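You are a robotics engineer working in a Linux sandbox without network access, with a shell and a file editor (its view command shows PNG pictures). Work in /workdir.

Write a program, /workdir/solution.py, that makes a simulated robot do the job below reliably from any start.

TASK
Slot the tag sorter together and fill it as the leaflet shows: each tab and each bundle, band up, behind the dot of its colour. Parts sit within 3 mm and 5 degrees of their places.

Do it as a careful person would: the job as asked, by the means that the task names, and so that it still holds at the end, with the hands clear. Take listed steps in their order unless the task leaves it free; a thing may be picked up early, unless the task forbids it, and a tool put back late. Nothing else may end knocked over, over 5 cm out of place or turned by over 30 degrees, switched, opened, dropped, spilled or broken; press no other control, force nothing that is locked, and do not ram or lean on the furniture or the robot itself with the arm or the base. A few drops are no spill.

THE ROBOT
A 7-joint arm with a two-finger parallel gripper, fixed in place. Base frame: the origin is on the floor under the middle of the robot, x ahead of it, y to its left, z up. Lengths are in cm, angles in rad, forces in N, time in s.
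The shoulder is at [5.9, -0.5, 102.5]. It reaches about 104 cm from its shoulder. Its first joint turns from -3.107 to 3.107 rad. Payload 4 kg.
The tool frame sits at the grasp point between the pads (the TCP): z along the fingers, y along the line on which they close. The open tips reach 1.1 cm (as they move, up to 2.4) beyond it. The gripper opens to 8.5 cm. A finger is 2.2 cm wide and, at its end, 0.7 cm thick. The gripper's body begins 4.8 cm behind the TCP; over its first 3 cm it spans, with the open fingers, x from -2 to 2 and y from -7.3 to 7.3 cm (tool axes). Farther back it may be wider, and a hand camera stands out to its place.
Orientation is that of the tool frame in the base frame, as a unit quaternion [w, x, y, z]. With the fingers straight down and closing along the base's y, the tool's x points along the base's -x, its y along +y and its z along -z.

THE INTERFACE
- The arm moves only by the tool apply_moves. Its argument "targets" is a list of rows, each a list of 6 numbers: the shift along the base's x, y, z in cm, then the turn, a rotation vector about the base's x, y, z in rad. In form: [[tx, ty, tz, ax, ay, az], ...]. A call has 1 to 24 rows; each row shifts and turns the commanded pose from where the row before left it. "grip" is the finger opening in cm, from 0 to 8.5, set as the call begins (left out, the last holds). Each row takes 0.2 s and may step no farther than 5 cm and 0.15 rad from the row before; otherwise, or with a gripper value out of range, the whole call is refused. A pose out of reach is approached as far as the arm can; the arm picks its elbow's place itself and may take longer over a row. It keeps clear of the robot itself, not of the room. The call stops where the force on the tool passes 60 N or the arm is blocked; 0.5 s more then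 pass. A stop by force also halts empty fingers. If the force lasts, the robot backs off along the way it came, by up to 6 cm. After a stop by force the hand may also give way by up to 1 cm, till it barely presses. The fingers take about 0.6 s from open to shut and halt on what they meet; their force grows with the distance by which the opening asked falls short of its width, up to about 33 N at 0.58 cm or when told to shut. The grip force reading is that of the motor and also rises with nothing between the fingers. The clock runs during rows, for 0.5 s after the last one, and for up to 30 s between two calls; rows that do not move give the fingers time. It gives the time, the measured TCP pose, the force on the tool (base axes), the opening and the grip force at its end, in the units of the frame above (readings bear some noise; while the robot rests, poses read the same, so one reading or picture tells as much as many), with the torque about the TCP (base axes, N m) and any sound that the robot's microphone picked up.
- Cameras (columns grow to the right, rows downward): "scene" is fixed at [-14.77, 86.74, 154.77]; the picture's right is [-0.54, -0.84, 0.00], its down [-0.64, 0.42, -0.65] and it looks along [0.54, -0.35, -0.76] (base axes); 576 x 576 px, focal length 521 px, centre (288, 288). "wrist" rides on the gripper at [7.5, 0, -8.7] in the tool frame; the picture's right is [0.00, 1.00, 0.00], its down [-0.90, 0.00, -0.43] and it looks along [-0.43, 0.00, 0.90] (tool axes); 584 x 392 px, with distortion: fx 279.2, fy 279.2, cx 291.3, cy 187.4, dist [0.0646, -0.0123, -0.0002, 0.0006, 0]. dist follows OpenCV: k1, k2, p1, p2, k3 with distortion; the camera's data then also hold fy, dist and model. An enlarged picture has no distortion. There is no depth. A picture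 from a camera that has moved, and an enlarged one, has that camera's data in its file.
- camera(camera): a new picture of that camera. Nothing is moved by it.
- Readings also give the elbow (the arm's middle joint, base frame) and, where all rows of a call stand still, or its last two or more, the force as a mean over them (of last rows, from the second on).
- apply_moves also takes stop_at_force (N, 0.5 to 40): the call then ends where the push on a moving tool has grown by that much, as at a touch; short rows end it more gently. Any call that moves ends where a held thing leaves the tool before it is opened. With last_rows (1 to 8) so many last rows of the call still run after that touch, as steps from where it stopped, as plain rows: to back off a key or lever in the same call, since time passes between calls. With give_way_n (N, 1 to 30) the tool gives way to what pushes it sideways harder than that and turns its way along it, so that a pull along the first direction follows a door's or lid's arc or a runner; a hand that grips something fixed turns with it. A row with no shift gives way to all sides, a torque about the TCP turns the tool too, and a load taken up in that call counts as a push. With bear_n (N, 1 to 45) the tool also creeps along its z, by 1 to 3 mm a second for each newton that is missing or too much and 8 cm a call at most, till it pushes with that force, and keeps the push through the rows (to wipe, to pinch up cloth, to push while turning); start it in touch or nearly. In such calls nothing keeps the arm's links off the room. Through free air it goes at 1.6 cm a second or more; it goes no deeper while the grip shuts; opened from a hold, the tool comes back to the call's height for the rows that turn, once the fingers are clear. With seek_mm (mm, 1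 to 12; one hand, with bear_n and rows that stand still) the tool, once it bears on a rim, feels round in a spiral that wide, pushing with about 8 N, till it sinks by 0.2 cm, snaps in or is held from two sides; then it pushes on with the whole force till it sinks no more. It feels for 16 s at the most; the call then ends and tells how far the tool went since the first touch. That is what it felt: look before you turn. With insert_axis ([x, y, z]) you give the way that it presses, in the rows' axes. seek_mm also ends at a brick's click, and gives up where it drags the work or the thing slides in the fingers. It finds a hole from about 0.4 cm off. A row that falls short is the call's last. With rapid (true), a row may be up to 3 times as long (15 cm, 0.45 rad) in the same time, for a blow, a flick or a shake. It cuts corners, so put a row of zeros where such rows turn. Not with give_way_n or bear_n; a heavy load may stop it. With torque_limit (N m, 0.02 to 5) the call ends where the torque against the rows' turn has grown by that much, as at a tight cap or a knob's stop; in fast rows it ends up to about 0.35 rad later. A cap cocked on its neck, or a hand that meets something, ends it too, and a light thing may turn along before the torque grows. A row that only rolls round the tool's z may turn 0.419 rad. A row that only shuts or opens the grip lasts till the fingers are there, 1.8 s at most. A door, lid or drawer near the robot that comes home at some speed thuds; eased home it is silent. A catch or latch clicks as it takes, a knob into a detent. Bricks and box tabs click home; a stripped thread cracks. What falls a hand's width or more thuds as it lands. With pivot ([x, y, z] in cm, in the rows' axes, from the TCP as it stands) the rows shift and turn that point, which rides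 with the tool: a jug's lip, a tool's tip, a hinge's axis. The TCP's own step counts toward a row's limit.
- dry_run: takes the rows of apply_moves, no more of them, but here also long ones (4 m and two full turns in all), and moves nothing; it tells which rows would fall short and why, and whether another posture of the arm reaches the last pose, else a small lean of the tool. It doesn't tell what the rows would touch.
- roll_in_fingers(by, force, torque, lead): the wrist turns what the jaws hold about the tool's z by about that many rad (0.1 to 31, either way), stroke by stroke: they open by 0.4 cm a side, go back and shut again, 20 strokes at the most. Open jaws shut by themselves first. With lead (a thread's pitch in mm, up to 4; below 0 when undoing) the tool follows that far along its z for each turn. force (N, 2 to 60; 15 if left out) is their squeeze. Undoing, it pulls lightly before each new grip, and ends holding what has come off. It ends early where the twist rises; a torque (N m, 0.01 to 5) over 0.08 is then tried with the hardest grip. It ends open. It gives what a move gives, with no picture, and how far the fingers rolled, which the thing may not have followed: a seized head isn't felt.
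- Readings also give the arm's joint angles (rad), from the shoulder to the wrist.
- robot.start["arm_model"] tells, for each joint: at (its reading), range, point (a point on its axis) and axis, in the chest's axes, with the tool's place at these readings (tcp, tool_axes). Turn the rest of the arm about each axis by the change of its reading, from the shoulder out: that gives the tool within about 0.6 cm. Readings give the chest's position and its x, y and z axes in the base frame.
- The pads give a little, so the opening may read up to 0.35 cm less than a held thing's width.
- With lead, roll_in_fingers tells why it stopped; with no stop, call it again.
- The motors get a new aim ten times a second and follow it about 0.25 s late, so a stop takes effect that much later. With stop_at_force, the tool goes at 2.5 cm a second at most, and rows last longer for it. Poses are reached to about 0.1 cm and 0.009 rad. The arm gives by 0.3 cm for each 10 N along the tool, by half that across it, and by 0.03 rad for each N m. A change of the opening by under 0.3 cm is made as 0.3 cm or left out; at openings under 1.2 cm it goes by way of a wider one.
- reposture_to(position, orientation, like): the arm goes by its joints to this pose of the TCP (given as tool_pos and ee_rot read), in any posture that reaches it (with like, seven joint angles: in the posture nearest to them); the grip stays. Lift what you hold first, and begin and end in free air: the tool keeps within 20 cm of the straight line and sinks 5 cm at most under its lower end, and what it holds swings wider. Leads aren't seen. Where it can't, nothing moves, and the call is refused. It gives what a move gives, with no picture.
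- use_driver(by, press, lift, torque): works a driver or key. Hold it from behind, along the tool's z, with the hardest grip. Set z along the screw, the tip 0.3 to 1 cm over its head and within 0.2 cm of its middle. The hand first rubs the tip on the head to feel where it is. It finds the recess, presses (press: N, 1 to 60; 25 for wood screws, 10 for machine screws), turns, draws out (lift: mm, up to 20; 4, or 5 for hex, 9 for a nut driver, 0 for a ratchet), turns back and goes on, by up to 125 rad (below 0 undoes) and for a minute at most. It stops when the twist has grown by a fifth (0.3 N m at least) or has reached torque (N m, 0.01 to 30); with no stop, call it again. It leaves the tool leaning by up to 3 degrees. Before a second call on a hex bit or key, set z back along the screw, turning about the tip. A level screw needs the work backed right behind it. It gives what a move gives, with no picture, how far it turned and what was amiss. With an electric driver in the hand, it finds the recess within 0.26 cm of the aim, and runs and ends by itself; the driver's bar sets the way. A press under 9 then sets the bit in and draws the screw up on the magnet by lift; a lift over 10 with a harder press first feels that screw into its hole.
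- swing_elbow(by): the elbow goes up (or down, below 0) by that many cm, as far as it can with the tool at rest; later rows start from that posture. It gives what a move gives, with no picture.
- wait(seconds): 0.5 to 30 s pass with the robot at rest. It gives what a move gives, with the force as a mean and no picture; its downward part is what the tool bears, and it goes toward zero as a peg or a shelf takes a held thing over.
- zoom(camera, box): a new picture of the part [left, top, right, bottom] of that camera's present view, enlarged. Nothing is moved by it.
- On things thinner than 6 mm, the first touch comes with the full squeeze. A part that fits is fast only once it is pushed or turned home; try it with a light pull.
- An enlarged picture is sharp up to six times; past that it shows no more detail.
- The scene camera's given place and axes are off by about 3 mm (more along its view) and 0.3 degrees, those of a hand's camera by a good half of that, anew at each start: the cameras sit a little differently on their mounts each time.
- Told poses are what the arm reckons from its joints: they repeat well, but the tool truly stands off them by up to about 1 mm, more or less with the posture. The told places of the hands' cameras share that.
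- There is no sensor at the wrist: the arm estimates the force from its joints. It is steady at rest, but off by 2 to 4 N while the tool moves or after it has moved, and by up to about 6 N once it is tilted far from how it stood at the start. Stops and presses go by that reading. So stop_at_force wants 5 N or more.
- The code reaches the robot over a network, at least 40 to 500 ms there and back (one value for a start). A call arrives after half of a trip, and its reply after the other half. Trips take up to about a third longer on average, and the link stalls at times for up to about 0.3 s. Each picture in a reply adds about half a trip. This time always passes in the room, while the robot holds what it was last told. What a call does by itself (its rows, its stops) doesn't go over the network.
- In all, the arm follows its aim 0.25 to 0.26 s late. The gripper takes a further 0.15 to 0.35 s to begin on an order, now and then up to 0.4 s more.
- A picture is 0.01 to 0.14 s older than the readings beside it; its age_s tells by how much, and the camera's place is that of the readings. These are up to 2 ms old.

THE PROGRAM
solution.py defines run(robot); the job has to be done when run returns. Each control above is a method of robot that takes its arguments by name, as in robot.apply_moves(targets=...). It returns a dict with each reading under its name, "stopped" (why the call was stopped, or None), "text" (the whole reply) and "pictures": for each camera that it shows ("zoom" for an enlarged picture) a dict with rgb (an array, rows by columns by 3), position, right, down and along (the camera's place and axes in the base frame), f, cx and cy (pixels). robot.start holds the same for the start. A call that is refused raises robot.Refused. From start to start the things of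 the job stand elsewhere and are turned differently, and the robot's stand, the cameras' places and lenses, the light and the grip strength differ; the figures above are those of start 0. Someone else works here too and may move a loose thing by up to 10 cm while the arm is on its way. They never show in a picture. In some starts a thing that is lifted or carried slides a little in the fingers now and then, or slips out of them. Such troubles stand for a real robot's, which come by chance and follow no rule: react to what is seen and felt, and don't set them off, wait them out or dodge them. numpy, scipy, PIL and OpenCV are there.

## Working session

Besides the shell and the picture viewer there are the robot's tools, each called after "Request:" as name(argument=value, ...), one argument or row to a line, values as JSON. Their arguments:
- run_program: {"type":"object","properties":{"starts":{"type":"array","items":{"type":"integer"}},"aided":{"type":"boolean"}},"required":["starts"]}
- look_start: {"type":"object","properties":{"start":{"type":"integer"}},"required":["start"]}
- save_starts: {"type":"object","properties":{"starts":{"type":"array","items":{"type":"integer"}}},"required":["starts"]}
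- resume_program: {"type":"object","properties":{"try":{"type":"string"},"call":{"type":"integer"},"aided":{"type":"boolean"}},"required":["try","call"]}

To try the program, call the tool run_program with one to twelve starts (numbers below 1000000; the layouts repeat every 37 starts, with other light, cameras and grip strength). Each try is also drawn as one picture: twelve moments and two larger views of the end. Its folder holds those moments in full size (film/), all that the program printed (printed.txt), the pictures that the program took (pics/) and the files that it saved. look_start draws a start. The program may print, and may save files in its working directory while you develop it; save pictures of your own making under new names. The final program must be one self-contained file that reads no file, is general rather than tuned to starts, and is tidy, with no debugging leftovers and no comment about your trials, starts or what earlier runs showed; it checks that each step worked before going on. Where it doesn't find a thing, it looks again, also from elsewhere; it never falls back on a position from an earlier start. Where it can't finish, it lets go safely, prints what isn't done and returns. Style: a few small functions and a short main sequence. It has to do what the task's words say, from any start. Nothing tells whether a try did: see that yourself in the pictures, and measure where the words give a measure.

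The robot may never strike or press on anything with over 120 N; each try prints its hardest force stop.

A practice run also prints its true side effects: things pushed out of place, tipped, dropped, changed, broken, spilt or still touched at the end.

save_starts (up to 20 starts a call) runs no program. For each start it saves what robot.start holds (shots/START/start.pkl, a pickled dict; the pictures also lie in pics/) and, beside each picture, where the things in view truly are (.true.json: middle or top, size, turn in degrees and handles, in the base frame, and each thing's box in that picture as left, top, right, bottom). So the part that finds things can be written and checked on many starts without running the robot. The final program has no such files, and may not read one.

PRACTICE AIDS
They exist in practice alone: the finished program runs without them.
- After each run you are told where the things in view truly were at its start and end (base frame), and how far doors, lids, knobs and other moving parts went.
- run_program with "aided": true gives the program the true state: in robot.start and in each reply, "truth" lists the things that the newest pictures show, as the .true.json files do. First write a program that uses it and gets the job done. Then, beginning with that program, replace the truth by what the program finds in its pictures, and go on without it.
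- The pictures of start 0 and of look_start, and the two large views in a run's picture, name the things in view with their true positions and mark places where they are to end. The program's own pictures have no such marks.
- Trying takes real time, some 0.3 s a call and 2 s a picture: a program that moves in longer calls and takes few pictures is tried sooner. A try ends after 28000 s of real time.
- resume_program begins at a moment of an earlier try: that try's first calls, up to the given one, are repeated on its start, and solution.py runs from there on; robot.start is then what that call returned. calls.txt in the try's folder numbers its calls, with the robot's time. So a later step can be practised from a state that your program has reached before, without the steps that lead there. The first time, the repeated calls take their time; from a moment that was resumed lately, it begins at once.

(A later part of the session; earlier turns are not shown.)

Request:
run_program(
  starts=[0,1,2,5,6,7,8,9],
  aided=true,
)

```text
start 0: the program ran to its end; ended at 327 s after 179 calls; force stops 0; side effects: none; picture: runs/009_start0/film.png
truly, at the start (base frame, cm): long wall middle [47.0, 52.0, 77.1], turned -45.0 degrees; long wall middle [49.8, 54.8, 77.1], turned -45.0 degrees; divider middle [17.1, 57.1, 77.4], turned -45.0 degrees; divider middle [10.9, 63.3, 77.4], turned -45.0 degrees; divider middle [20.2, 60.2, 77.4], turned -45.0 degrees; divider middle [14.1, 66.4, 77.4], turned -45.0 degrees; divider middle [23.3, 63.4, 77.4], turned -45.0 degrees; divider middle [17.2, 69.5, 77.4], turned -45.0 degrees; blue size tab middle [39.2, 35.0, 76.6], turned -45.0 degrees; blue tag bundle middle [62.5, 19.7, 79.1], turned -45.0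 degrees; yellow size tab middle [24.7, 47.3, 76.2], turned -9.0 degrees; yellow tag bundle middle [66.5, 23.6, 79.1], turned -45.0 degrees; red size tab middle [43.8, 30.4, 76.6], turned -45.0 degrees; red tag bundle middle [58.5, 15.7, 79.1], turned -45.0 degrees; green size tab middle [30.0, 44.2, 76.6], turned -45.0 degrees; green tag bundle middle [56.4, 25.7, 79.1], turned -45.0 degrees
truly, at the end (base frame, cm): long wall middle [39.9, 45.0, 78.1], turned -45.0 degrees; long wall middle [42.6, 47.7, 78.1], turned -45.0 degrees; divider middle [29.6, 57.9, 79.2], turned -135.0 degrees; divider middle [34.3, 53.3, 79.2], turned -135.0 degrees; divider middle [39.0, 48.6, 79.2], turned -135.0 degrees; divider middle [43.6, 44.0, 79.2], turned -135.0 degrees; divider middle [48.3, 39.3, 79.2], turned -135.0 degrees; divider middle [53.0, 34.7, 79.2], turned -135.0 degrees; blue size tab middle [30.6, 54.2, 80.8], turned -45.0 degrees; blue tag bundle middle [32.0, 55.6, 80.9], turned -45.0 degrees; yellow size tab middle [35.2, 49.6, 80.8], turned -45.0 degrees; yellow tag bundle middle [36.7, 50.9, 80.9], turned -45.0 degrees; red size tab middle [40.0, 44.9, 80.8], turned -45.0 degrees; red tag bundle middle [41.3, 46.3, 80.9], turned -45.0 degrees; green size tab middle [44.6, 40.3, 80.8], turned -45.0 degrees; green tag bundle middle [46.0, 41.7, 80.9], turned -45.0 degrees
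['long wall', 'long wall', 'divider', 'divider', 'divider', 'divider', 'divider', 'divider', 'blue size tab', 'blue tag bundle', 'yellow size tab', 'yellow tag bundle', 'red size tab', 'red tag bundle', 'green size tab', 'green tag bundle']
SLID 19.7 long wall [0.03 0.02 2.51] -> [ 0.07 -0.    9.52] -45.0 1 1.99 tool [ 0.07 -1.92 87.62]
HIGH long wall 0.3500000000000085
SLID 36.4 long wall [-0.11 -0.01  2.45] -> [-0.09 -0.    9.65] -45.0 1 1.99 tool [ 0.01  1.86 88.05]
SLID 56.3 divider [-0.08 -0.01  2.92] -> [ 0.07 -0.08  9.96] -135.0 0 1.99 tool [-16.39  -0.18  89.16]
HIGH divider 1.9899999999999949
SLID 76.5 divider [ 0.1  -0.01  2.79] -> [ 0.   -0.07 11.78] -135.0 0 1.99 tool [-9.88 -0.05 90.98]
SLID 97.0 divider [ 0.03 -0.1   2.82] -> [ 0.03 -0.09  9.8 ] -135.0 0 1.99 tool [-3.23 -0.05 89.  ]
SLID 117.8 divider [-0.05 -0.    2.75] -> [-0.01  0.06  9.76] -135.0 0 1.99 tool [ 3.25 -0.14 88.96]
SLID 139.1 divider [-0.04 -0.08  2.81] -> [-0.   -0.08  9.74] -135.0 0 1.99 tool [ 9.9  -0.13 88.94]
SLID 161.2 divider [-0.13 -0.04  2.82] -> [-0.1   0.08  9.84] -135.0 0 1.99 tool [16.37 -0.02 89.04]
SLID 179.2 blue size tab [-0.12 -0.04  2.78] -> [-0.15 -0.04  9.75] -45.0 1 2.23 tool [-13.3   -1.89  90.55]
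SLID 199.7 yellow size tab [-0.06  0.01  2.72] -> [-0.02  0.03  9.53] -45.0 0 2.23 tool [-6.61 -1.99 90.33]
SLID 217.8 red size tab [-0.01 -0.04  2.75] -> [ 0.   -0.03  9.74] -45.0 0 2.23 tool [ 0.06 -1.94 90.54]
SLID 236.2 green size tab [ 0.1  -0.01  2.76] -> [ 0.04 -0.04  9.66] -45.0 0 2.23 tool [ 6.6  -1.96 90.46]
SLID 259.1 blue tag bundle [ 0.05 -0.02  4.83] -> [ 0.01  0.01 11.74] -45.0 0 3.4 tool [-13.14  -0.07  92.64]
SLID 282.1 yellow tag bundle [-0.02 -0.    4.79] -> [-0.09  0.08 11.85] -45.0 0 3.4 tool [-6.58 -0.15 92.75]
SLID 303.6 red tag bundle [-0.12 -0.06  4.87] -> [-0.1   0.01 11.79] -45.0 0 3.4 tool [-0.09 -0.08 92.69]
SLID 326.9 green tag bundle [0.02 0.01 4.89] -> [ 0.02  0.13 11.01] -45.0 0 3.4 tool [ 6.58 -0.08 91.91]

start 1: the program ran to its end; ended at 291 s after 164 calls; force stops 0; side effects: none; picture: runs/009_start1/film.png
truly, at the start (base frame, cm): long wall middle [50.5, 55.5, 77.1], turned -45.0 degrees; long wall middle [53.4, 58.3, 77.1], turned -45.0 degrees; divider middle [20.6, 60.7, 77.4], turned -45.0 degrees; divider middle [14.5, 66.8, 77.4], turned -45.0 degrees; divider middle [23.7, 63.8, 77.4], turned -45.0 degrees; divider middle [17.6, 69.9, 77.4], turned -45.0 degrees; divider middle [26.9, 66.9, 77.4], turned -45.0 degrees; divider middle [20.7, 73.0, 77.4], turned -45.0 degrees; blue size tab middle [42.8, 38.5, 76.6], turned -45.0 degrees; blue tag bundle middle [66.0, 23.2, 79.1], turned -45.0 degrees; yellow size tab middle [29.9, 50.2, 76.2], turned -38.0 degrees; yellow tag bundle middle [70.0, 27.2, 79.1], turned -45.0 degrees; red size tab middle [47.4, 34.0, 76.6], turned -45.0 degrees; red tag bundle middle [62.1, 19.2, 79.1], turned -45.0 degrees; green size tab middle [33.6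, 47.7, 76.6], turned -45.0 degrees; green tag bundle middle [60.0, 29.3, 79.1], turned -45.0 degrees
truly, at the end (base frame, cm): long wall middle [50.9, 54.7, 77.1], turned -47.0 degrees; long wall middle [53.8, 57.5, 77.1], turned -47.0 degrees; divider middle [21.2, 60.9, 77.4], turned -47.0 degrees; divider middle [39.3, 61.6, 76.6], turned -139.0 degrees; divider middle [44.5, 53.9, 79.2], turned -139.0 degrees; divider middle [47.6, 51.4, 76.6], turned -140.0 degrees; divider middle [56.3, 41.4, 76.6], turned -136.0 degrees; divider middle [21.7, 73.3, 77.4], turned -47.0 degrees; blue size tab middle [40.1, 40.6, 76.6], turned -47.0 degrees; blue tag bundle middle [31.2, 55.3, 77.4], turned -47.0 degrees; yellow size tab middle [35.7, 49.9, 75.0], turned -48.0 degrees; yellow tag bundle middle [39.9, 54.8, 80.9], turned -52.0 degrees; red size tab middle [44.7, 58.5, 76.0], turned -47.0 degrees; red tag bundle middle [49.7, 50.4, 77.8], turned -137.0 degrees; green size tab middle [45.3, 42.8, 76.9], turned -26.0 degrees; green tag bundle middle [46.3, 36.8, 77.7], turned 18.0 degrees
ool [ 6.57 -1.96 90.11]
MOVED 197.5 yellow tag bundle [33.84  2.12 84.8 ] -> [34.47  1.06 79.1 ] -46.0 0 tool [ 6.57 -1.96 90.11]
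MOVED 197.5 red size tab [-6.75  5.37 80.4 ] -> [-6.12  6.29 76.  ] -47.0 133 tool [ 6.57 -1.96 90.11]
MOVED 197.5 red tag bundle [33.84 -8.21 88.9 ] -> [ 34.33 -10.26  79.1 ] -46.0 0 tool [ 6.57 -1.96 90.11]
MOVED 197.5 green tag bundle [25.21 -2.98 86.9 ] -> [25.77 -4.39 79.1 ] -46.0 0 tool [ 6.57 -1.96 90.11]
SLID 197.5 green size tab [ 0.09 -0.16  2.95] -> [ 0.58 -0.05  3.41] -55.0 25 0.87 tool [ 6.57 -1.96 90.11]
SLID 199.2 green size tab [ 0.58 -0.05  3.41] -> [ 0.5  -0.07  3.35] -55.0 25 0.87 tool [ 6.63 -1.92 86.15]
SLID 201.7 green size tab [ 0.5  -0.07  3.35] -> [ 0.55 -0.08  3.34] -55.0 25 0.87 tool [ 6.55 -1.92 82.74]
HIGH green size tab -0.8600000000000136
MOVED 205.2 divider [ 4.14  2.96 79.2 ] -> [ 0.95  3.32 76.6 ] -139.0 90 tool [ 6.61 -1.99 89.71]
SLID 205.2 green size tab [ 0.55 -0.08  3.34] -> [ 1.54 -1.21 12.9 ] -18.0 90 2.24 tool [ 6.61 -1.99 89.71]
HIGH blue tag bundle 0.3599999999999852
SLID 228.1 blue tag bundle [-0.11  0.03  4.86] -> [-0.72 -5.8  15.47] -47.0 90 3.4 tool [-13.15  -0.06  92.98]
SLID 253.1 yellow tag bundle [-0.02 -0.01  4.68] -> [-0.16 -0.04 10.94] -55.0 0 3.4 tool [-6.64 -0.1  91.84]
MOVED 261.6 green tag bundle [25.77 -4.67 79.1 ] -> [25.56 -5.03 79.1 ] -47.0 0 tool [ 34.27 -10.68  86.86]
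HIGH red tag bundle 5.36999999999999
MOVED 270.9 divider [-2.44  2.61 79.2 ] -> [-3.15  2.61 79.2 ] -139.0 15 tool [-0.06 -0.09 98.2 ]
MOVED 270.9 yellow tag bundle [-6.68 -0.08 80.9 ] -> [-7.04 -0.01 80.9 ] -52.0 0 tool [-0.06 -0.09 98.2 ]
MOVED 270.9 green size tab [ 4.7  -3.12 76.8 ] -> [ 5.34 -4.32 76.8 ] -25.0 90 tool [-0.06 -0.09 98.2 ]
SLID 270.9 red tag bundle [-0.1  -0.02  4.67] -> [-2.5   3.9  20.47] -137.0 90 3.4 tool [-0.06 -0.09 98.2 ]
MOVED 288.2 red tag bundle [ 3.01  3.67 77.8 ] -> [ 3.08  3.74 77.8 ] -137.0 95 tool [ 6.77  0.11 88.12]
HIGH green tag bundle 2.319999999999993
MOVED 291.4 divider [10.64  2.12 79.2 ] -> [14.04  2.12 76.6 ] -136.0 90 tool [ 6.7   0.08 95.01]
MOVED 291.4 blue size tab [  6.68 -10.05  76.6 ] -> [ 3.15 -9.91 76.6 ] -47.0 0 tool [ 6.7   0.08 95.01]
MOVED 291.4 red tag bundle [ 3.08  3.74 77.8 ] -> [ 3.01  3.81 77.8 ] -137.0 90 tool [ 6.7   0.08 95.01]
MOVED 291.4 green size tab [ 5.34 -4.32 76.8 ] -> [ 5.27 -4.67 76.9 ] -26.0 81 tool [ 6.7   0.08 95.01]
SLID 291.4 green tag bundle [-0.01 -0.01  4.92] -> [-4.96 -7.92 17.13] 18.0 94 3.4 tool [ 6.7   0.08 95.01]

start 2: the program ran to its end; ended at 303 s after 173 calls; force stops 0; side effects: none; picture: runs/009_start2/film.png
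truly, at the start (base frame, cm): long wall middle [36.4, 48.4, 77.1], turned -45.0 degrees; long wall middle [39.2, 51.3, 77.1], turned -45.0 degrees; divider middle [6.5, 53.6, 77.4], turned -45.0 degrees; divider middle [0.3, 59.8, 77.4], turned -45.0 degrees; divider middle [9.6, 56.7, 77.4], turned -45.0 degrees; divider middle [3.5, 62.9, 77.4], turned -45.0 degrees; divider middle [12.7, 59.8, 77.4], turned -45.0 degrees; divider middle [6.6, 66.0, 77.4], turned -45.0 degrees; blue size tab middle [28.6, 31.5, 76.6], turned -45.0 degrees; blue tag bundle middle [51.9, 16.1, 79.1], turned -45.0 degrees; yellow size tab middle [15.0, 42.4, 76.2], turned -1.0 degrees; yellow tag bundle middle [55.9, 20.1, 79.1], turned -45.0 degrees; red size tab middle [33.2, 26.9, 76.6], turned -45.0 degrees; red tag bundle middle [47.9, 12.2, 79.1], turned -45.0 degrees; green size tab middle [19.4, 40.7, 76.6], turned -45.0 degrees; green tag bundle middle [45.8, 22.2, 79.1], turned -45.0 degrees
truly, at the end (base frame, cm): long wall middle [29.4, 41.4, 78.1], turned -45.0 degrees; long wall middle [32.1, 44.1, 78.1], turned -45.0 degrees; divider middle [6.6, 53.5, 77.4], turned -45.0 degrees; divider middle [23.7, 49.8, 79.2], turned -135.0 degrees; divider middle [28.4, 45.1, 79.2], turned -135.0 degrees; divider middle [33.1, 40.5, 79.2], turned -135.0 degrees; divider middle [37.7, 35.8, 79.2], turned -135.0 degrees; divider middle [42.4, 31.1, 79.2], turned -135.0 degrees; blue size tab middle [20.0, 50.8, 80.8], turned -45.0 degrees; blue tag bundle middle [21.4, 52.0, 80.9], turned -45.0 degrees; yellow size tab middle [24.7, 46.1, 80.8], turned -45.0 degrees; yellow tag bundle middle [55.9, 20.0, 79.1], turned -45.0 degrees; red size tab middle [29.5, 41.4, 80.8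], turned -45.0 degrees; red tag bundle middle [30.7, 42.8, 80.9], turned -45.0 degrees; green size tab middle [34.0, 36.8, 80.8], turned -45.0 degrees; green tag bundle middle [35.4, 38.1, 80.9], turned -45.0 degrees
D 34.3 long wall [-0.05  0.    2.47] -> [ 0.01 -0.02  9.55] -45.0 0 2.0 tool [ 0.05  1.9  87.65]
   text: ['stopped in row 3: the held thing left the tool; the commanded pose is now the measured one']
SLID 43.8 divider [-0.14  0.02  5.83] -> [-0.11  0.05 13.63] -45.0 0 0.0 tool [-24.73  -9.52  91.03]
SLID 46.9 divider [-0.11  0.05 13.63] -> [-9.51 -8.16 13.6 ] -45.0 0 0.0 tool [-16.48   0.06  90.98]
SLID 47.8 divider [-9.51 -8.16 13.6 ] -> [-9.57 -8.24  9.68] -45.0 0 0.0 tool [-16.4    0.1   87.07]
LOST divider
SLID 69.0 divider [-0.05 -0.1   2.83] -> [-0.19 -0.06  9.93] -135.0 0 2.0 tool [-9.83  0.06 89.13]
SLID 79.1 divider [ 0.03 -0.    2.84] -> [-0.01  0.05  3.49] -45.0 0 0.4 tool [-24.72  -5.08  91.09]
HIGH divider 0.6800000000000068
SLID 89.2 divider [-0.1  -0.05  3.48] -> [-0.11 -0.06 10.44] -135.0 0 2.0 tool [-3.2   0.05 89.64]
SLID 109.8 divider [ 0.01 -0.07  2.76] -> [ 0.06 -0.11  9.76] -135.0 0 2.0 tool [ 3.37 -0.08 88.96]
SLID 130.4 divider [ 0.04 -0.05  2.78] -> [ 0.09 -0.06  9.8 ] -135.0 0 2.0 tool [ 9.93 -0.12 89.  ]
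SLID 151.0 divider [ 0.06 -0.07  2.76] -> [ 0.07 -0.08  9.76] -135.0 0 2.0 tool [16.59 -0.14 88.96]
SLID 169.4 blue size tab [0.04 0.06 2.76] -> [0.05 0.07 9.78] -45.0 0 2.24 tool [-13.19  -1.98  90.58]
SLID 187.1 yellow size tab [0.08 0.03 2.75] -> [-0.07  0.07  9.75] -45.0 0 2.24 tool [-6.62 -1.98 90.55]
SLID 203.9 red size tab [-0.15  0.05  2.8 ] -> [-0.13  0.06  9.81] -45.0 0 2.24 tool [-0.08 -1.97 90.61]
SLID 220.0 green size tab [ 0.02 -0.01  2.72] -> [0.04 0.03 9.73] -45.0 0 2.24 tool [ 6.59 -1.96 90.53]
SLID 243.1 blue tag bundle [ 0.   -0.02  4.87] -> [-0.05 -0.03 11.9 ] -45.0 0 3.39 tool [-13.21  -0.13  92.8 ]
   text: ['stopped in row 3: the held thing left the tool; the commanded pose is now the measured one']
SLID 253.9 yellow tag bundle [-0.11  0.08  7.94] -> [-0.18 -0.13 17.59] -45.0 0 0.0 tool [33.81  1.82 96.69]
SLID 257.2 yellow tag bundle [-0.18 -0.13 17.59] -> [-40.47   1.47  17.49] -45.0 0 0.0 tool [-6.48  0.05 96.77]
SLID 258.8 yellow tag bundle [-40.47   1.47  17.49] -> [-40.54   1.57  13.6 ] -45.0 0 0.0 tool [-6.6  -0.03 92.78]
LOST yellow tag bundle
SLID 271.9 red tag bundle [-0.13  0.04  4.87] -> [-0.12 -0.02  5.36] -45.0 1 2.0 tool [ 0.01  0.01 96.76]
HIGH red tag bundle 0.4899999999999949
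SLID 281.2 red tag bundle [-0.13  0.03  5.39] -> [-0.18  0.03 12.37] -45.0 0 3.39 tool [-0.14 -0.03 93.27]
SLID 302.9 green tag bundle [ 0.11 -0.02  4.87] -> [ 0.03 -0.06 11.73] -45.0 0 3.39 tool [ 6.68  0.04 92.63]

start 5: the program ran to its end; ended at 286 s after 179 calls; force stops 0; side effects: none; picture: runs/009_start5/film.png
truly, at the start (base frame, cm): long wall middle [50.6, 41.4, 77.1], turned -45.0 degrees; long wall middle [53.4, 44.2, 77.1], turned -45.0 degrees; divider middle [20.6, 46.5, 77.4], turned -45.0 degrees; divider middle [14.5, 52.7, 77.4], turned -45.0 degrees; divider middle [23.7, 49.6, 77.4], turned -45.0 degrees; divider middle [17.6, 55.8, 77.4], turned -45.0 degrees; divider middle [26.9, 52.8, 77.4], turned -45.0 degrees; divider middle [20.7, 58.9, 77.4], turned -45.0 degrees; blue size tab middle [42.8, 24.4, 76.6], turned -45.0 degrees; blue tag bundle middle [66.0, 9.1, 79.1], turned -45.0 degrees; yellow size tab middle [29.0, 38.2, 76.6], turned -45.0 degrees; yellow tag bundle middle [70.0, 13.0, 79.1], turned -45.0 degrees; red size tab middle [47.4, 19.8, 76.6], turned -45.0 degrees; red tag bundle middle [62.1, 5.1, 79.1], turned -45.0 degrees; green size tab middle [33.6, 33.6, 76.6], turned -45.0 degrees; green tag bundle middle [60.0, 15.1, 79.1], turned -45.0 degrees
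truly, at the end (base frame, cm): long wall middle [43.5, 34.4, 78.1], turned -45.0 degrees; long wall middle [46.2, 37.1, 78.1], turned -45.0 degrees; divider middle [33.2, 47.4, 79.2], turned -135.0 degrees; divider middle [37.8, 42.7, 79.2], turned -135.0 degrees; divider middle [42.5, 38.1, 79.2], turned -135.0 degrees; divider middle [47.2, 33.4, 79.2], turned -135.0 degrees; divider middle [51.9, 28.8, 79.2], turned -135.0 degrees; divider middle [56.5, 24.1, 79.2], turned -135.0 degrees; blue size tab middle [34.3, 43.5, 80.8], turned -45.0 degrees; blue tag bundle middle [35.7, 44.9, 80.9], turned -45.0 degrees; yellow size tab middle [38.9, 39.0, 80.8], turned -45.0 degrees; yellow tag bundle middle [40.2, 40.2, 80.9], turned -45.0 degrees; red size tab middle [43.6, 34.3, 80.8], turned -45.0 degrees; red tag bundle middle [44.9, 35.6, 80.9], turned -45.0 degrees; green size tab middle [48.2, 29.7, 80.8], turned -45.0 degrees; green tag bundle middle [49.6, 31.0, 80.9], turned -45.0 degrees
['long wall', 'long wall', 'divider', 'divider', 'divider', 'divider', 'divider', 'divider', 'blue size tab', 'blue tag bundle', 'yellow size tab', 'yellow tag bundle', 'red size tab', 'red tag bundle', 'green size tab', 'green tag bundle']
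HIGH long wall 0.6200000000000045
SLID 17.8 long wall [-0.02 -0.02  2.52] -> [ 0.12 -0.07 10.21] -45.0 0 2.0 tool [ 0.04 -1.91 88.31]
SLID 31.1 long wall [ 0.1  -0.02  2.53] -> [0.11 0.07 9.54] -45.0 0 2.0 tool [ 0.02  1.79 87.64]
SLID 50.8 divider [ 0.01 -0.07  2.69] -> [-0.   -0.1   8.93] -135.0 0 2.0 tool [-16.46  -0.07  88.13]
HIGH divider 1.8400000000000034
SLID 70.6 divider [ 0.21 -0.1   2.64] -> [ 0.26 -0.14  9.52] -135.0 0 2.0 tool [-9.79 -0.05 90.72]
MOVED 90.9 divider [-9.97  0.17 81.2 ] -> [-9.9  -0.04 79.2 ] -135.0 0 tool [-3.29  0.01 88.95]
SLID 90.9 divider [-0.02 -0.08  2.74] -> [-0.1  -0.13  9.75] -135.0 0 2.0 tool [-3.29  0.01 88.95]
SLID 109.5 divider [-0.04 -0.06  2.72] -> [ 0.03 -0.    9.76] -135.0 0 2.0 tool [ 3.26 -0.12 88.96]
SLID 128.3 divider [-0.06 -0.1   2.78] -> [-0.04 -0.09  9.84] -135.0 0 2.0 tool [ 9.97 -0.04 89.04]
SLID 146.9 divider [-0.02 -0.1   2.75] -> [-0.06 -0.02  9.73] -135.0 0 2.0 tool [16.42  0.   88.93]
SLID 164.6 blue size tab [-0.15 -0.04  2.76] -> [-0.27 -0.02  9.79] -45.0 2 2.23 tool [-13.27  -1.85  90.59]
SLID 178.2 yellow size tab [-0.14 -0.08  2.75] -> [-0.23 -0.03  9.8 ] -45.0 0 2.23 tool [-6.79 -1.91 90.6 ]
SLID 192.8 red size tab [-0.12 -0.06  2.77] -> [-0.1  -0.04  9.81] -45.0 0 2.23 tool [-0.03 -1.91 90.61]
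SLID 207.2 green size tab [ 0.07 -0.06  2.73] -> [0.06 0.01 9.77] -45.0 0 2.23 tool [ 6.63 -1.96 90.57]
SLID 226.1 blue tag bundle [-0.14 -0.11  4.82] -> [-0.22  0.01 11.79] -45.0 0 3.4 tool [-13.21  -0.04  92.69]
SLID 246.7 yellow tag bundle [-0.02 -0.03  4.88] -> [ 0.04 -0.15 11.89] -45.0 0 3.4 tool [-6.55 -0.08 92.79]
SLID 267.4 red tag bundle [-0.06 -0.04  4.87] -> [-0.19  0.01 11.88] -45.0 0 3.4 tool [-0.07 -0.13 92.78]
SLID 286.4 green tag bundle [-0.07  0.01  4.91] -> [-0.1   0.07 11.94] -45.0 0 3.4 tool [ 6.56 -0.08 92.84]

start 6: the program ran to its end; ended at 345 s after 179 calls; force stops 0; side effects: none; picture: runs/009_start6/film.png
truly, at the start (base frame, cm): long wall middle [47.0, 52.0, 77.1], turned -45.0 degrees; long wall middle [49.8, 54.8, 77.1], turned -45.0 degrees; divider middle [17.1, 57.1, 77.4], turned -45.0 degrees; divider middle [10.9, 63.3, 77.4], turned -45.0 degrees; divider middle [20.2, 60.2, 77.4], turned -45.0 degrees; divider middle [14.1, 66.4, 77.4], turned -45.0 degrees; divider middle [23.3, 63.4, 77.4], turned -45.0 degrees; divider middle [17.2, 69.5, 77.4], turned -45.0 degrees; blue size tab middle [41.3, 35.5, 76.2], turned -153.0 degrees; blue tag bundle middle [62.5, 19.7, 79.1], turned -45.0 degrees; yellow size tab middle [25.4, 48.8, 76.6], turned -45.0 degrees; yellow tag bundle middle [66.5, 23.6, 79.1], turned -45.0 degrees; red size tab middle [43.8, 30.4, 76.6], turned -45.0 degrees; red tag bundle middle [58.5, 15.7, 79.1], turned -45.0 degrees; green size tab middle [30.0, 44.2, 76.6], turned -45.0 degrees; green tag bundle middle [56.4, 25.7, 79.1], turned -45.0 degrees
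truly, at the end (base frame, cm): long wall middle [40.0, 45.0, 78.1], turned -45.0 degrees; long wall middle [42.7, 47.7, 78.1], turned -45.0 degrees; divider middle [29.7, 58.0, 79.2], turned -135.0 degrees; divider middle [34.4, 53.3, 79.2], turned -135.0 degrees; divider middle [39.0, 48.7, 79.2], turned -135.0 degrees; divider middle [43.7, 44.0, 79.2], turned -135.0 degrees; divider middle [48.4, 39.3, 79.2], turned -135.0 degrees; divider middle [53.1, 34.6, 79.2], turned -135.0 degrees; blue size tab middle [30.8, 54.2, 80.8], turned -45.0 degrees; blue tag bundle middle [32.0, 55.6, 80.9], turned -45.0 degrees; yellow size tab middle [35.4, 49.7, 80.8], turned -45.0 degrees; yellow tag bundle middle [36.6, 51.0, 80.9], turned -45.0 degrees; red size tab middle [40.0, 45.1, 80.8], turned -45.0 degrees; red tag bundle middle [41.4, 46.4, 80.9], turned -45.0 degrees; green size tab middle [44.6, 40.4, 80.8], turned -45.0 degrees; green tag bundle middle [46.0, 41.6, 80.9], turned -45.0 degrees
['long wall', 'long wall', 'divider', 'divider', 'divider', 'divider', 'divider', 'divider', 'blue size tab', 'blue tag bundle', 'yellow size tab', 'yellow tag bundle', 'red size tab', 'red tag bundle', 'green size tab', 'green tag bundle']
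SLID 22.5 long wall [0.04 0.01 2.53] -> [-0.02  0.05  9.48] -45.0 0 2.0 tool [ 0.01 -1.9  87.58]
SLID 41.2 long wall [-0.06  0.01  2.43] -> [-0.04  0.11  8.65] -45.0 0 2.0 tool [-0.05  1.85 86.75]
SLID 64.0 divider [-0.05  0.06  2.84] -> [0.03 0.06 9.74] -135.0 0 2.0 tool [-16.49   0.    88.94]
SLID 87.4 divider [-0.03  0.01  2.8 ] -> [0.07 0.1  9.71] -135.0 0 2.0 tool [-9.96 -0.06 88.91]
SLID 110.9 divider [-0.03  0.04  2.81] -> [ 0.08 -0.06  9.92] -135.0 0 2.0 tool [-3.29 -0.06 89.12]
SLID 132.3 divider [0.13 0.03 2.82] -> [0.13 0.06 9.79] -135.0 0 2.0 tool [ 3.34 -0.17 88.99]
SLID 153.6 divider [0.02 0.03 2.68] -> [ 0.1  -0.02  8.97] -135.0 0 2.0 tool [ 9.98 -0.06 88.17]
HIGH divider 1.9300000000000068
SLID 175.5 divider [0.22 0.06 2.73] -> [ 0.16 -0.08  9.71] -135.0 0 2.0 tool [16.65  0.05 90.91]
MOVED 197.6 divider [16.55  0.24 81.2 ] -> [16.62  0.03 79.2 ] -135.0 0 tool [-13.05  -1.9   83.45]
SLID 200.2 blue size tab [-0.03  0.02  2.65] -> [-0.01  0.05  9.63] -45.0 0 2.23 tool [-13.05  -1.96  90.43]
SLID 220.2 yellow size tab [-0.07 -0.    2.71] -> [-0.02  0.09  8.9 ] -45.0 0 2.23 tool [-6.63 -1.95 89.7 ]
SLID 239.7 red size tab [0.03 0.05 2.84] -> [0.06 0.06 9.82] -45.0 0 2.23 tool [-0.06 -1.97 90.62]
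SLID 258.3 green size tab [-0.06  0.07  2.77] -> [0.03 0.06 9.69] -45.0 1 2.23 tool [ 6.54 -1.96 90.49]
SLID 281.4 blue tag bundle [0.17 0.02 4.82] -> [ 0.08  0.04 11.84] -45.0 0 3.39 tool [-13.06  -0.1   92.74]
SLID 303.6 yellow tag bundle [ 0.11 -0.02  4.87] -> [ 0.12  0.02 11.96] -45.0 0 3.39 tool [-6.5  -0.08 92.86]
SLID 325.2 red tag bundle [-0.1   0.    4.89] -> [-0.08  0.21 11.18] -45.0 0 3.39 tool [-0.06 -0.1  92.08]
SLID 345.3 green tag bundle [-0.05  0.03  4.9 ] -> [-0.1   0.03 11.89] -45.0 0 3.39 tool [ 6.57 -0.06 92.79]

start 7: the program ran to its end; ended at 304 s after 179 calls; force stops 0; side effects: none; picture: runs/009_start7/film.png
truly, at the start (base frame, cm): long wall middle [47.0, 44.9, 77.1], turned -45.0 degrees; long wall middle [49.9, 47.7, 77.1], turned -45.0 degrees; divider middle [17.1, 50.1, 77.4], turned -45.0 degrees; divider middle [11.0, 56.2, 77.4], turned -45.0 degrees; divider middle [20.2, 53.2, 77.4], turned -45.0 degrees; divider middle [14.1, 59.3, 77.4], turned -45.0 degrees; divider middle [23.3, 56.3, 77.4], turned -45.0 degrees; divider middle [17.2, 62.4, 77.4], turned -45.0 degrees; blue size tab middle [39.2, 27.9, 76.6], turned -45.0 degrees; blue tag bundle middle [62.5, 12.6, 79.1], turned -45.0 degrees; yellow size tab middle [25.5, 41.7, 76.6], turned -45.0 degrees; yellow tag bundle middle [66.5, 16.5, 79.1], turned -45.0 degrees; red size tab middle [43.8, 23.3, 76.6], turned -45.0 degrees; red tag bundle middle [58.5, 8.6, 79.1], turned -45.0 degrees; green size tab middle [30.1, 37.1, 76.6], turned -45.0 degrees; green tag bundle middle [56.4, 18.7, 79.1], turned -45.0 degrees
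truly, at the end (base frame, cm): long wall middle [40.0, 37.9, 78.1], turned -45.0 degrees; long wall middle [42.7, 40.6, 78.1], turned -45.0 degrees; divider middle [29.7, 50.9, 79.2], turned -135.0 degrees; divider middle [34.4, 46.3, 79.2], turned -135.0 degrees; divider middle [39.1, 41.6, 79.2], turned -135.0 degrees; divider middle [43.7, 37.0, 79.2], turned -135.0 degrees; divider middle [48.4, 32.3, 79.2], turned -135.0 degrees; divider middle [53.0, 27.7, 79.2], turned -135.0 degrees; blue size tab middle [30.7, 47.3, 80.8], turned -45.0 degrees; blue tag bundle middle [32.1, 48.5, 80.9], turned -45.0 degrees; yellow size tab middle [35.4, 42.6, 80.8], turned -45.0 degrees; yellow tag bundle middle [36.6, 43.9, 80.9], turned -45.0 degrees; red size tab middle [40.1, 37.9, 80.8], turned -45.0 degrees; red tag bundle middle [41.3, 39.3, 80.9], turned -45.0 degrees; green size tab middle [44.7, 33.3, 80.8], turned -45.0 degrees; green tag bundle middle [46.1, 34.6, 80.9], turned -45.0 degrees
['long wall', 'long wall', 'divider', 'divider', 'divider', 'divider', 'divider', 'divider', 'blue size tab', 'blue tag bundle', 'yellow size tab', 'yellow tag bundle', 'red size tab', 'red tag bundle', 'green size tab', 'green tag bundle']
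HIGH long wall 0.4100000000000108
SLID 18.9 long wall [-0.    0.01  2.61] -> [0.02 0.02 9.67] -45.0 1 2.0 tool [-0.   -1.91 88.07]
SLID 32.8 long wall [0.03 0.02 2.49] -> [ 0.06 -0.05  9.4 ] -45.0 0 2.0 tool [ 0.03  1.95 87.5 ]
SLID 53.6 divider [-0.    0.01  2.79] -> [-0.04  0.02  9.8 ] -135.0 0 2.0 tool [-16.53   0.03  89.  ]
SLID 74.1 divider [ 0.05 -0.08  2.73] -> [ 0.01 -0.02  9.87] -135.0 0 2.0 tool [-9.88  0.04 89.07]
SLID 94.5 divider [-0.04 -0.    2.87] -> [0.1  0.   9.82] -135.0 0 2.0 tool [-3.39 -0.12 89.02]
SLID 113.8 divider [0.01 0.01 2.72] -> [ 0.1  -0.03  9.74] -135.0 0 2.0 tool [ 3.36 -0.12 88.94]
SLID 134.2 divider [-0.01  0.03  2.88] -> [0.01 0.03 9.77] -135.0 0 2.0 tool [ 9.93 -0.03 88.97]
SLID 154.5 divider [-0.06  0.02  2.83] -> [-0.06 -0.02  9.87] -135.0 0 2.0 tool [16.45  0.04 89.07]
SLID 171.9 blue size tab [0.13 0.04 2.89] -> [0.11 0.07 9.93] -45.0 0 2.23 tool [-13.14  -1.94  90.73]
SLID 185.7 yellow size tab [0.14 0.06 2.78] -> [0.18 0.03 9.84] -45.0 0 2.23 tool [-6.49 -1.98 90.64]
SLID 204.2 red size tab [0.01 0.04 2.91] -> [-0.07  0.06  9.92] -45.0 0 2.23 tool [-0.01 -1.91 90.72]
SLID 218.1 green size tab [0.09 0.03 2.82] -> [0.04 0.14 9.86] -45.0 0 2.23 tool [ 6.59 -2.01 90.66]
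SLID 238.5 blue tag bundle [0.02 0.   4.88] -> [-0.12  0.05 11.94] -45.0 0 3.39 tool [-13.22  -0.05  92.84]
SLID 261.3 yellow tag bundle [0.02 0.01 4.89] -> [-0.03 -0.01 11.77] -45.0 0 3.39 tool [-6.7  -0.03 92.67]
SLID 283.6 red tag bundle [0.06 0.02 4.89] -> [ 0.18 -0.04 11.87] -45.0 0 3.39 tool [ 0.07  0.03 92.77]
SLID 304.0 green tag bundle [-0.03  0.03  4.88] -> [-0.07  0.11 11.78] -45.0 0 3.39 tool [ 6.58 -0.06 92.68]

start 8: the program ran to its end; ended at 285 s after 167 calls; force stops 0; side effects: none; picture: runs/009_start8/film.png
truly, at the start (base frame, cm): long wall middle [54.1, 52.0, 77.1], turned -45.0 degrees; long wall middle [56.9, 54.8, 77.1], turned -45.0 degrees; divider middle [24.2, 57.1, 77.4], turned -45.0 degrees; divider middle [18.0, 63.3, 77.4], turned -45.0 degrees; divider middle [27.3, 60.3, 77.4], turned -45.0 degrees; divider middle [21.1, 66.4, 77.4], turned -45.0 degrees; divider middle [30.4, 63.4, 77.4], turned -45.0 degrees; divider middle [24.2, 69.5, 77.4], turned -45.0 degrees; blue size tab middle [46.3, 35.0, 76.6], turned -45.0 degrees; blue tag bundle middle [69.6, 19.7, 79.1], turned -45.0 degrees; yellow size tab middle [32.5, 48.8, 76.6], turned -45.0 degrees; yellow tag bundle middle [73.5, 23.6, 79.1], turned -45.0 degrees; red size tab middle [50.9, 30.4, 76.6], turned -45.0 degrees; red tag bundle middle [65.6, 15.7, 79.1], turned -45.0 degrees; green size tab middle [37.1, 44.2, 76.6], turned -45.0 degrees; green tag bundle middle [63.5, 25.8, 79.1], turned -45.0 degrees
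truly, at the end (base frame, cm): long wall middle [54.3, 52.1, 77.1], turned -45.0 degrees; long wall middle [57.1, 54.9, 77.1], turned -45.0 degrees; divider middle [24.3, 57.4, 77.4], turned -45.0 degrees; divider middle [39.4, 55.6, 76.6], turned -135.0 degrees; divider middle [44.3, 50.9, 76.6], turned -135.0 degrees; divider middle [48.8, 46.0, 76.6], turned -135.0 degrees; divider middle [55.6, 39.2, 79.2], turned -135.0 degrees; divider middle [60.2, 34.6, 79.2], turned -135.0 degrees; blue size tab middle [37.6, 54.4, 78.4], turned -64.0 degrees; blue tag bundle middle [39.3, 55.9, 81.3], turned -45.0 degrees; yellow size tab middle [42.6, 49.7, 78.4], turned -45.0 degrees; yellow tag bundle middle [73.4, 23.7, 79.1], turned -45.0 degrees; red size tab middle [47.3, 45.2, 78.4], turned -44.0 degrees; red tag bundle middle [48.5, 46.5, 81.3], turned -45.0 degrees; green size tab middle [51.9, 41.4, 76.8], turned -53.0 degrees; green tag bundle middle [53.2, 41.8, 81.7], turned -45.0 degrees
[-0.06  0.03  2.83] -135.0 3 0.4 tool [ 9.81 -0.07 86.93]
SLID 121.2 divider [-0.06  0.03  2.83] -> [-0.04 -0.07  2.83] -135.0 3 0.4 tool [ 9.84 -0.01 82.03]
SLID 123.7 divider [-0.04 -0.07  2.83] -> [-0.06 -0.19  9.85] -135.0 1 2.0 tool [ 9.8  -0.04 89.05]
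SLID 133.1 divider [-0.03  0.04  2.84] -> [-0.02  0.04  2.81] -45.0 3 0.4 tool [-33.52  -0.48  90.91]
SLID 136.5 divider [-0.02  0.04  2.81] -> [-0.04 -0.01  2.77] -135.0 3 0.4 tool [16.43 -0.01 90.97]
SLID 137.4 divider [-0.04 -0.01  2.77] -> [ 0.03 -0.04  2.82] -135.0 3 0.4 tool [16.46 -0.08 86.92]
SLID 141.3 divider [ 0.03 -0.04  2.82] -> [-0.02  0.02  2.83] -135.0 3 0.4 tool [16.4  -0.03 82.03]
SLID 144.2 divider [-0.02  0.02  2.83] -> [-0.05 -0.17  9.73] -135.0 0 2.0 tool [16.43 -0.02 88.93]
HIGH blue size tab -0.9200000000000017
SLID 162.0 blue size tab [0.18 0.09 2.69] -> [ 0.19 -0.6  11.29] -64.0 0 2.24 tool [-13.05  -1.91  89.7 ]
HIGH yellow size tab -0.7900000000000063
SLID 177.6 yellow size tab [0.04 0.04 2.61] -> [-0.07 -0.3  11.37] -45.0 0 2.24 tool [-6.51 -1.96 89.77]
HIGH red size tab -0.8700000000000045
SLID 193.4 red size tab [0.1  0.03 2.73] -> [ 0.05 -0.3  11.31] -44.0 0 2.24 tool [ 0.11 -1.93 89.71]
HIGH green size tab -0.9200000000000017
SLID 209.2 green size tab [-0.01  0.07  2.69] -> [ 0.63  0.25 12.89] -53.0 90 2.24 tool [ 6.63 -1.98 89.66]
HIGH blue tag bundle 0.37999999999999545
SLID 231.2 blue tag bundle [ 0.13 -0.1   4.88] -> [ 0.14 -0.19 11.81] -45.0 0 3.4 tool [-13.03   0.01  93.11]
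   text: ['stopped in row 3: the held thing left the tool; the commanded pose is now the measured one']
   text: ['out of reach, approached as far as the arm can: row 3 (row 3: joint 4 at its end (1 is at the shoulder); short by 3.4 cm and 0.0 rad)']
SLID 241.3 yellow tag bundle [ 0.12 -0.45  7.77] -> [ 0.02 -0.65 14.34] -45.0 0 0.0 tool [33.72  1.61 93.45]
SLID 244.9 yellow tag bundle [ 0.02 -0.65 14.34] -> [-40.27   1.34  14.31] -45.0 0 0.0 tool [-6.58 -0.18 93.45]
SLID 246.5 yellow tag bundle [-40.27   1.34  14.31] -> [-40.41   1.51  10.41] -45.0 0 0.0 tool [-6.72 -0.23 89.54]
LOST yellow tag bundle
SLID 264.4 red tag bundle [-0.17  0.08  1.67] -> [-0.15  0.07  1.93] -45.0 3 2.0 tool [-0.22 -0.13 83.32]
HIGH red tag bundle -2.480000000000018
SLID 267.3 red tag bundle [-0.15  0.07  1.93] -> [-0.15  0.07  8.97] -45.0 0 3.4 tool [-0.2  -0.34 90.26]
HIGH green tag bundle 0.7699999999999818
SLID 285.0 green tag bundle [ 0.01 -0.06  4.77] -> [ 0.   -0.27 11.87] -45.0 0 3.4 tool [ 6.61 -0.13 93.57]

start 9: the program crashed; ended at 160 s after 85 calls; force stops 3, the hardest at 91 N; side effects: sorter board tipped; sorter base tipped; tee pile tipped; tee pile tipped; size tab on the floor; tag bundle on the floor; picture: runs/009_start9/film.png
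truly, at the start (base frame, cm): long wall middle [47.0, 59.1, 77.1], turned -45.0 degrees; long wall middle [49.8, 61.9, 77.1], turned -45.0 degrees; divider middle [17.1, 64.2, 77.4], turned -45.0 degrees; divider middle [10.9, 70.4, 77.4], turned -45.0 degrees; divider middle [20.2, 67.3, 77.4], turned -45.0 degrees; divider middle [14.1, 73.5, 77.4], turned -45.0 degrees; divider middle [23.3, 70.4, 77.4], turned -45.0 degrees; divider middle [17.2, 76.6, 77.4], turned -45.0 degrees; blue size tab middle [39.2, 42.1, 76.6], turned -45.0 degrees; blue tag bundle middle [62.5, 26.7, 79.1], turned -45.0 degrees; yellow size tab middle [25.4, 55.9, 76.6], turned -45.0 degrees; yellow tag bundle middle [66.5, 30.7, 79.1], turned -45.0 degrees; red size tab middle [43.8, 37.5, 76.6], turned -45.0 degrees; red tag bundle middle [58.5, 22.8, 79.1], turned -45.0 degrees; green size tab middle [30.0, 51.3, 76.6], turned -45.0 degrees; green tag bundle middle [56.4, 32.8, 79.1], turned -45.0 degrees
truly, at the end (base frame, cm): long wall middle [27.6, 13.6, 38.2], turned -134.0 degrees; long wall middle [20.8, -9.6, 4.9], turned -92.0 degrees; divider middle [32.8, 16.3, 53.5], turned 132.0 degrees; divider middle [30.9, 14.4, 47.5], turned 132.0 degrees; divider middle [29.1, 12.4, 41.4], turned 132.0 degrees; divider middle [29.0, 2.7, 14.7], turned -124.0 degrees; divider middle [34.7, 13.5, 53.7], turned 45.0 degrees; divider middle [38.9, 3.9, 32.6], turned -43.0 degrees; yellow size tab middle [21.6, -0.8, 5.5], turned 77.0 degrees; yellow tag bundle middle [4.0, -50.3, 1.0], turned 139.0 degrees; red size tab middle [3.0, 11.3, 14.4], turned 83.0 degrees; green size tab middle [14.8, 8.0, 6.2], turned 77.0 degrees; purple tag bundle middle [18.9, -3.9, 8.6],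 turned -135.0 degrees; blue t-shirt middle [85.2, 62.3, 77.4], its own corners (two of the hem, then the upper outer ends) [[79.5, 54.6, 74.2], [87.5, 59.2, 74.1], [95.1, 62.5, 74.1], [75.9, 66.8, 74.1]], the middle of its top edge [89.4, 72.0, 74.9], 23% lying open
5.49 -37.73  41.9 ] 137.0 66 tool [ 19.29 -15.81  76.41]
MOVED 154.8 divider [ 25.6  -44.02  16.4 ] -> [ 25.88 -43.88  16.  ] -108.0 100 tool [ 19.29 -15.81  76.41]
MOVED 154.8 divider [ 13.86 -32.71  54.5 ] -> [ 15.13 -32.99  54.5 ] 47.0 90 tool [ 19.29 -15.81  76.41]
MOVED 154.8 yellow size tab [ 10.32 -40.77  31.1 ] -> [ 11.03 -41.05  31.2 ] -42.0 94 tool [ 19.29 -15.81  76.41]
MOVED 154.8 green size tab [ 11.46 -41.34  28.3 ] -> [ 12.09 -41.55  28.4 ] -45.0 89 tool [ 19.29 -15.81  76.41]
   text: ['heard: thud, thud, thud', 'stops so far: 5, the hardest at 91 N']
MOVED 156.8 long wall [ 14.   -38.08  38.5 ] -> [ 18.31 -37.87  38.2 ] -133.0 66 tool [ 28.52 -35.76  90.91]
MOVED 156.8 long wall [ 30.05 -59.08   4.8 ] -> [ 30.05 -59.08   4.9 ] -92.0 85 tool [ 28.52 -35.76  90.91]
MOVED 156.8 divider [ 13.58 -32.57  53.9 ] -> [ 20.01 -32.21  53.5 ] 132.0 66 tool [ 28.52 -35.76  90.91]
MOVED 156.8 divider [ 14.57 -35.11  47.9 ] -> [ 20.08 -34.97  47.5 ] 132.0 66 tool [ 28.52 -35.76  90.91]
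MOVED 156.8 divider [ 15.49 -37.73  41.9 ] -> [ 20.15 -37.59  41.5 ] 132.0 66 tool [ 28.52 -35.76  90.91]
MOVED 156.8 divider [ 25.88 -43.88  16.  ] -> [ 27.15 -44.59  14.8 ] -124.0 94 tool [ 28.52 -35.76  90.91]
MOVED 156.8 divider [ 15.13 -32.99  54.5 ] -> [ 23.26 -32.92  53.8 ] 45.0 83 tool [ 28.52 -35.76  90.91]
MOVED 156.8 yellow size tab [ 11.03 -41.05  31.2 ] -> [ 24.4 -52.3   5.5] 77.0 95 tool [ 28.52 -35.76  90.91]
MOVED 156.8 green size tab [ 12.09 -41.55  28.4 ] -> [ 13.44 -50.81   6.2 ] 77.0 180 tool [ 28.52 -35.76  90.91]
SLID 156.8 divider [-15.07 -19.96  40.35] -> [-5.46 -4.42 57.88] -43.0 24 0.0 tool [ 28.52 -35.76  90.91]
   text: ['stops so far: 5, the hardest at 91 N']
Traceback (most recent call last):
  File "solution.py", line 83, in run
    if 'divider' in x['name']: move(i,5.6,2.4,2,(-16.5+6.6*k,0),82,5,45); k+=1
                               ~~~~^^^^^^^^^^^^^^^^^^^^^^^^^^^^^^^^^^^^^
  File "solution.py", line 72, in move
    a.go(np.r_[c,z1+lift+4]); a.go(K(*dst,z1+lift+4),down(np.radians(yaw1))); a.go(K(*dst,z1+lift))
                              ~~~~^^^^^^^^^^^^^^^^^^^^^^^^^^^^^^^^^^^^^^^^^^
  File "solution.py", line 57, in go
    q=T[st['held']]; rel=a.R.T@(q['centre']-a.p)
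      ~^^^^^^^^^^^^
IndexError: list index out of range
```

```bash
cd /workdir; for s in 1 8 9; do echo "== $s"; sed -n 2,13p runs/009_start$s/printed.txt | cut -c1-170; done; echo == 2;  sed -n 2,5p runs/009_start2/printed.txt | cut -c1-170; grep -n "text" runs/009_start9/printed.txt | head -5 | cut -c1-260
```

```text
== 1
   text: ['out of reach, approached as far as the arm can: row 2 (row 2: joint 4 at its end (1 is at the shoulder); short by 2.1 cm and 0.0 rad)']
SLID 14.2 long wall [-0.07  0.29  5.43] -> [0.   0.16 8.85] -45.0 0 0.0 tool [-0.01  7.84 85.95]
SLID 15.9 long wall [0.   0.16 8.85] -> [-0.01 10.12  8.99] -45.0 0 0.0 tool [ 0.04 -2.1  86.05]
SLID 16.9 long wall [-0.01 10.12  8.99] -> [ 0.   10.08  4.96] -45.0 0 0.0 tool [ 0.04 -2.02 82.07]
LOST long wall
   text: ['out of reach, approached as far as the arm can: row 4 (row 4: joint 4 at its end (1 is at the shoulder); short by 3.1 cm and 0.0 rad)']
   text: ['out of reach, approached as far as the arm can: row 2 (row 2: joint 4 at its end (1 is at the shoulder); short by 1.1 cm and 0.0 rad)']
   text: ['out of reach, approached as far as the arm can: row 1 (row 1: joint 4 at its end (1 is at the shoulder); short by 1.2 cm and 0.0 rad)']
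SLID 25.8 long wall [0.03 2.01 5.  ] -> [0.04 2.17 7.36] -45.0 0 0.0 tool [ 0.09  9.72 84.42]
SLID 27.9 long wall [0.04 2.17 7.36] -> [-0.05 12.27  7.58] -45.0 0 0.0 tool [ 0.02 -0.39 84.46]
SLID 28.9 long wall [-0.05 12.27  7.58] -> [ 0.07 12.39  3.37] -45.0 0 0.0 tool [ 0.13 -0.42 80.32]
LOST long wall
== 8
   text: ['out of reach, approached as far as the arm can: row 2 (row 2: joint 4 at its end (1 is at the shoulder); short by 1.9 cm and 0.0 rad)']
SLID 13.4 long wall [-0.04  0.13  5.39] -> [0.07 0.13 8.9 ] -45.0 0 0.0 tool [ 0.05  7.89 86.  ]
SLID 14.7 long wall [0.07 0.13 8.9 ] -> [ 0.04 10.07  8.88] -45.0 0 0.0 tool [-0.   -2.11 85.92]
SLID 15.5 long wall [ 0.04 10.07  8.88] -> [ 0.04 10.06  5.  ] -45.0 0 0.0 tool [ 0.02 -2.06 82.07]
LOST long wall
   text: ['out of reach, approached as far as the arm can: row 4 (row 4: joint 4 at its end (1 is at the shoulder); short by 2.6 cm and 0.0 rad)']
   text: ['out of reach, approached as far as the arm can: row 2 (row 2: joint 4 at its end (1 is at the shoulder); short by 0.9 cm and 0.0 rad)']
   text: ['out of reach, approached as far as the arm can: row 1 (row 1: joint 4 at its end (1 is at the shoulder); short by 1.2 cm and 0.0 rad)']
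SLID 24.3 long wall [-0.02  1.76  5.18] -> [-0.02  1.8   7.49] -45.0 0 0.0 tool [-0.   10.06 84.56]
SLID 26.9 long wall [-0.02  1.8   7.49] -> [-0.08 11.85  7.68] -45.0 0 0.0 tool [-0.07  0.   84.59]
SLID 28.4 long wall [-0.08 11.85  7.68] -> [-0.02 11.9   3.72] -45.0 0 0.0 tool [-0.01  0.02 80.6 ]
LOST long wall
== 9
   text: ['out of reach, approached as far as the arm can: row 2 (row 2: joint 4 at its end (1 is at the shoulder); short by 2.9 cm and 0.0 rad)']
SLID 12.7 long wall [-0.03  2.86  5.5 ] -> [0.03 2.81 8.95] -45.0 0 0.0 tool [ 0.04  5.17 86.04]
SLID 14.8 long wall [0.03 2.81 8.95] -> [ 0.06 12.69  8.87] -45.0 0 0.0 tool [ 0.09 -4.67 85.96]
SLID 16.5 long wall [ 0.06 12.69  8.87] -> [-0.03 12.81  4.99] -45.0 0 0.0 tool [ 0.01 -4.79 82.08]
LOST long wall
   text: ['out of reach, approached as far as the arm can: row 4 (row 4: joint 4 at its end (1 is at the shoulder); short by 1.0 cm and 0.0 rad)']
MOVED 24.7 long wall [-0.    8.02 77.1 ] -> [ 0.    8.16 80.1 ] -45.0 0 tool [ 0.03  8.16 82.27]
MOVED 26.4 long wall [ 0.    8.16 80.1 ] -> [-0.07  8.23 83.6 ] -45.0 1 tool [-0.06  8.18 85.76]
SLID 26.4 long wall [0.02 3.78 5.2 ] -> [-0.09  3.71  8.7 ] -45.0 0 0.4 tool [-0.06  8.18 85.76]
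MOVED 28.8 long wall [-0.07  8.23 83.6 ] -> [-0.   -2.02 83.6 ] -45.0 0 tool [ 0.02 -2.01 85.74]
SLID 28.8 long wall [-0.09  3.71  8.7 ] -> [ 0.02 13.92  8.75] -45.0 0 0.4 tool [ 0.02 -2.01 85.74]
MOVED 29.9 long wall [-0.   -2.02 83.6 ] -> [-0.   -2.02 79.6 ] -45.0 0 tool [ 0.04 -1.99 81.7 ]
== 2
SLID 19.0 long wall [0.05 0.07 2.54] -> [0.04 0.01 9.54] -45.0 0 2.0 tool [ 0.03 -1.87 87.64]
SLID 34.3 long wall [-0.05  0.    2.47] -> [ 0.01 -0.02  9.55] -45.0 0 2.0 tool [ 0.05  1.9  87.65]
   text: ['stopped in row 3: the held thing left the tool; the commanded pose is now the measured one']
SLID 43.8 divider [-0.14  0.02  5.83] -> [-0.11  0.05 13.63] -45.0 0 0.0 tool [-24.73  -9.52  91.03]
2:   text: ['out of reach, approached as far as the arm can: row 2 (row 2: joint 4 at its end (1 is at the shoulder); short by 2.9 cm and 0.0 rad)']
7:   text: ['out of reach, approached as far as the arm can: row 4 (row 4: joint 4 at its end (1 is at the shoulder); short by 1.0 cm and 0.0 rad)']
22:   text: ['out of reach, approached as far as the arm can: row 11 (row 11: joint 4 at its end (1 is at the shoulder); short by 1.8 cm and 0.087 rad)']
24:   text: ['out of reach, approached as far as the arm can: row 12 (row 12: joint 4 at its end (1 is at the shoulder); short by 1.0 cm and 0.052 rad)']
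25:   text: ['stops so far: 1', 'stopped in row 3: the arm was blocked; the commanded pose is now the measured one']
```

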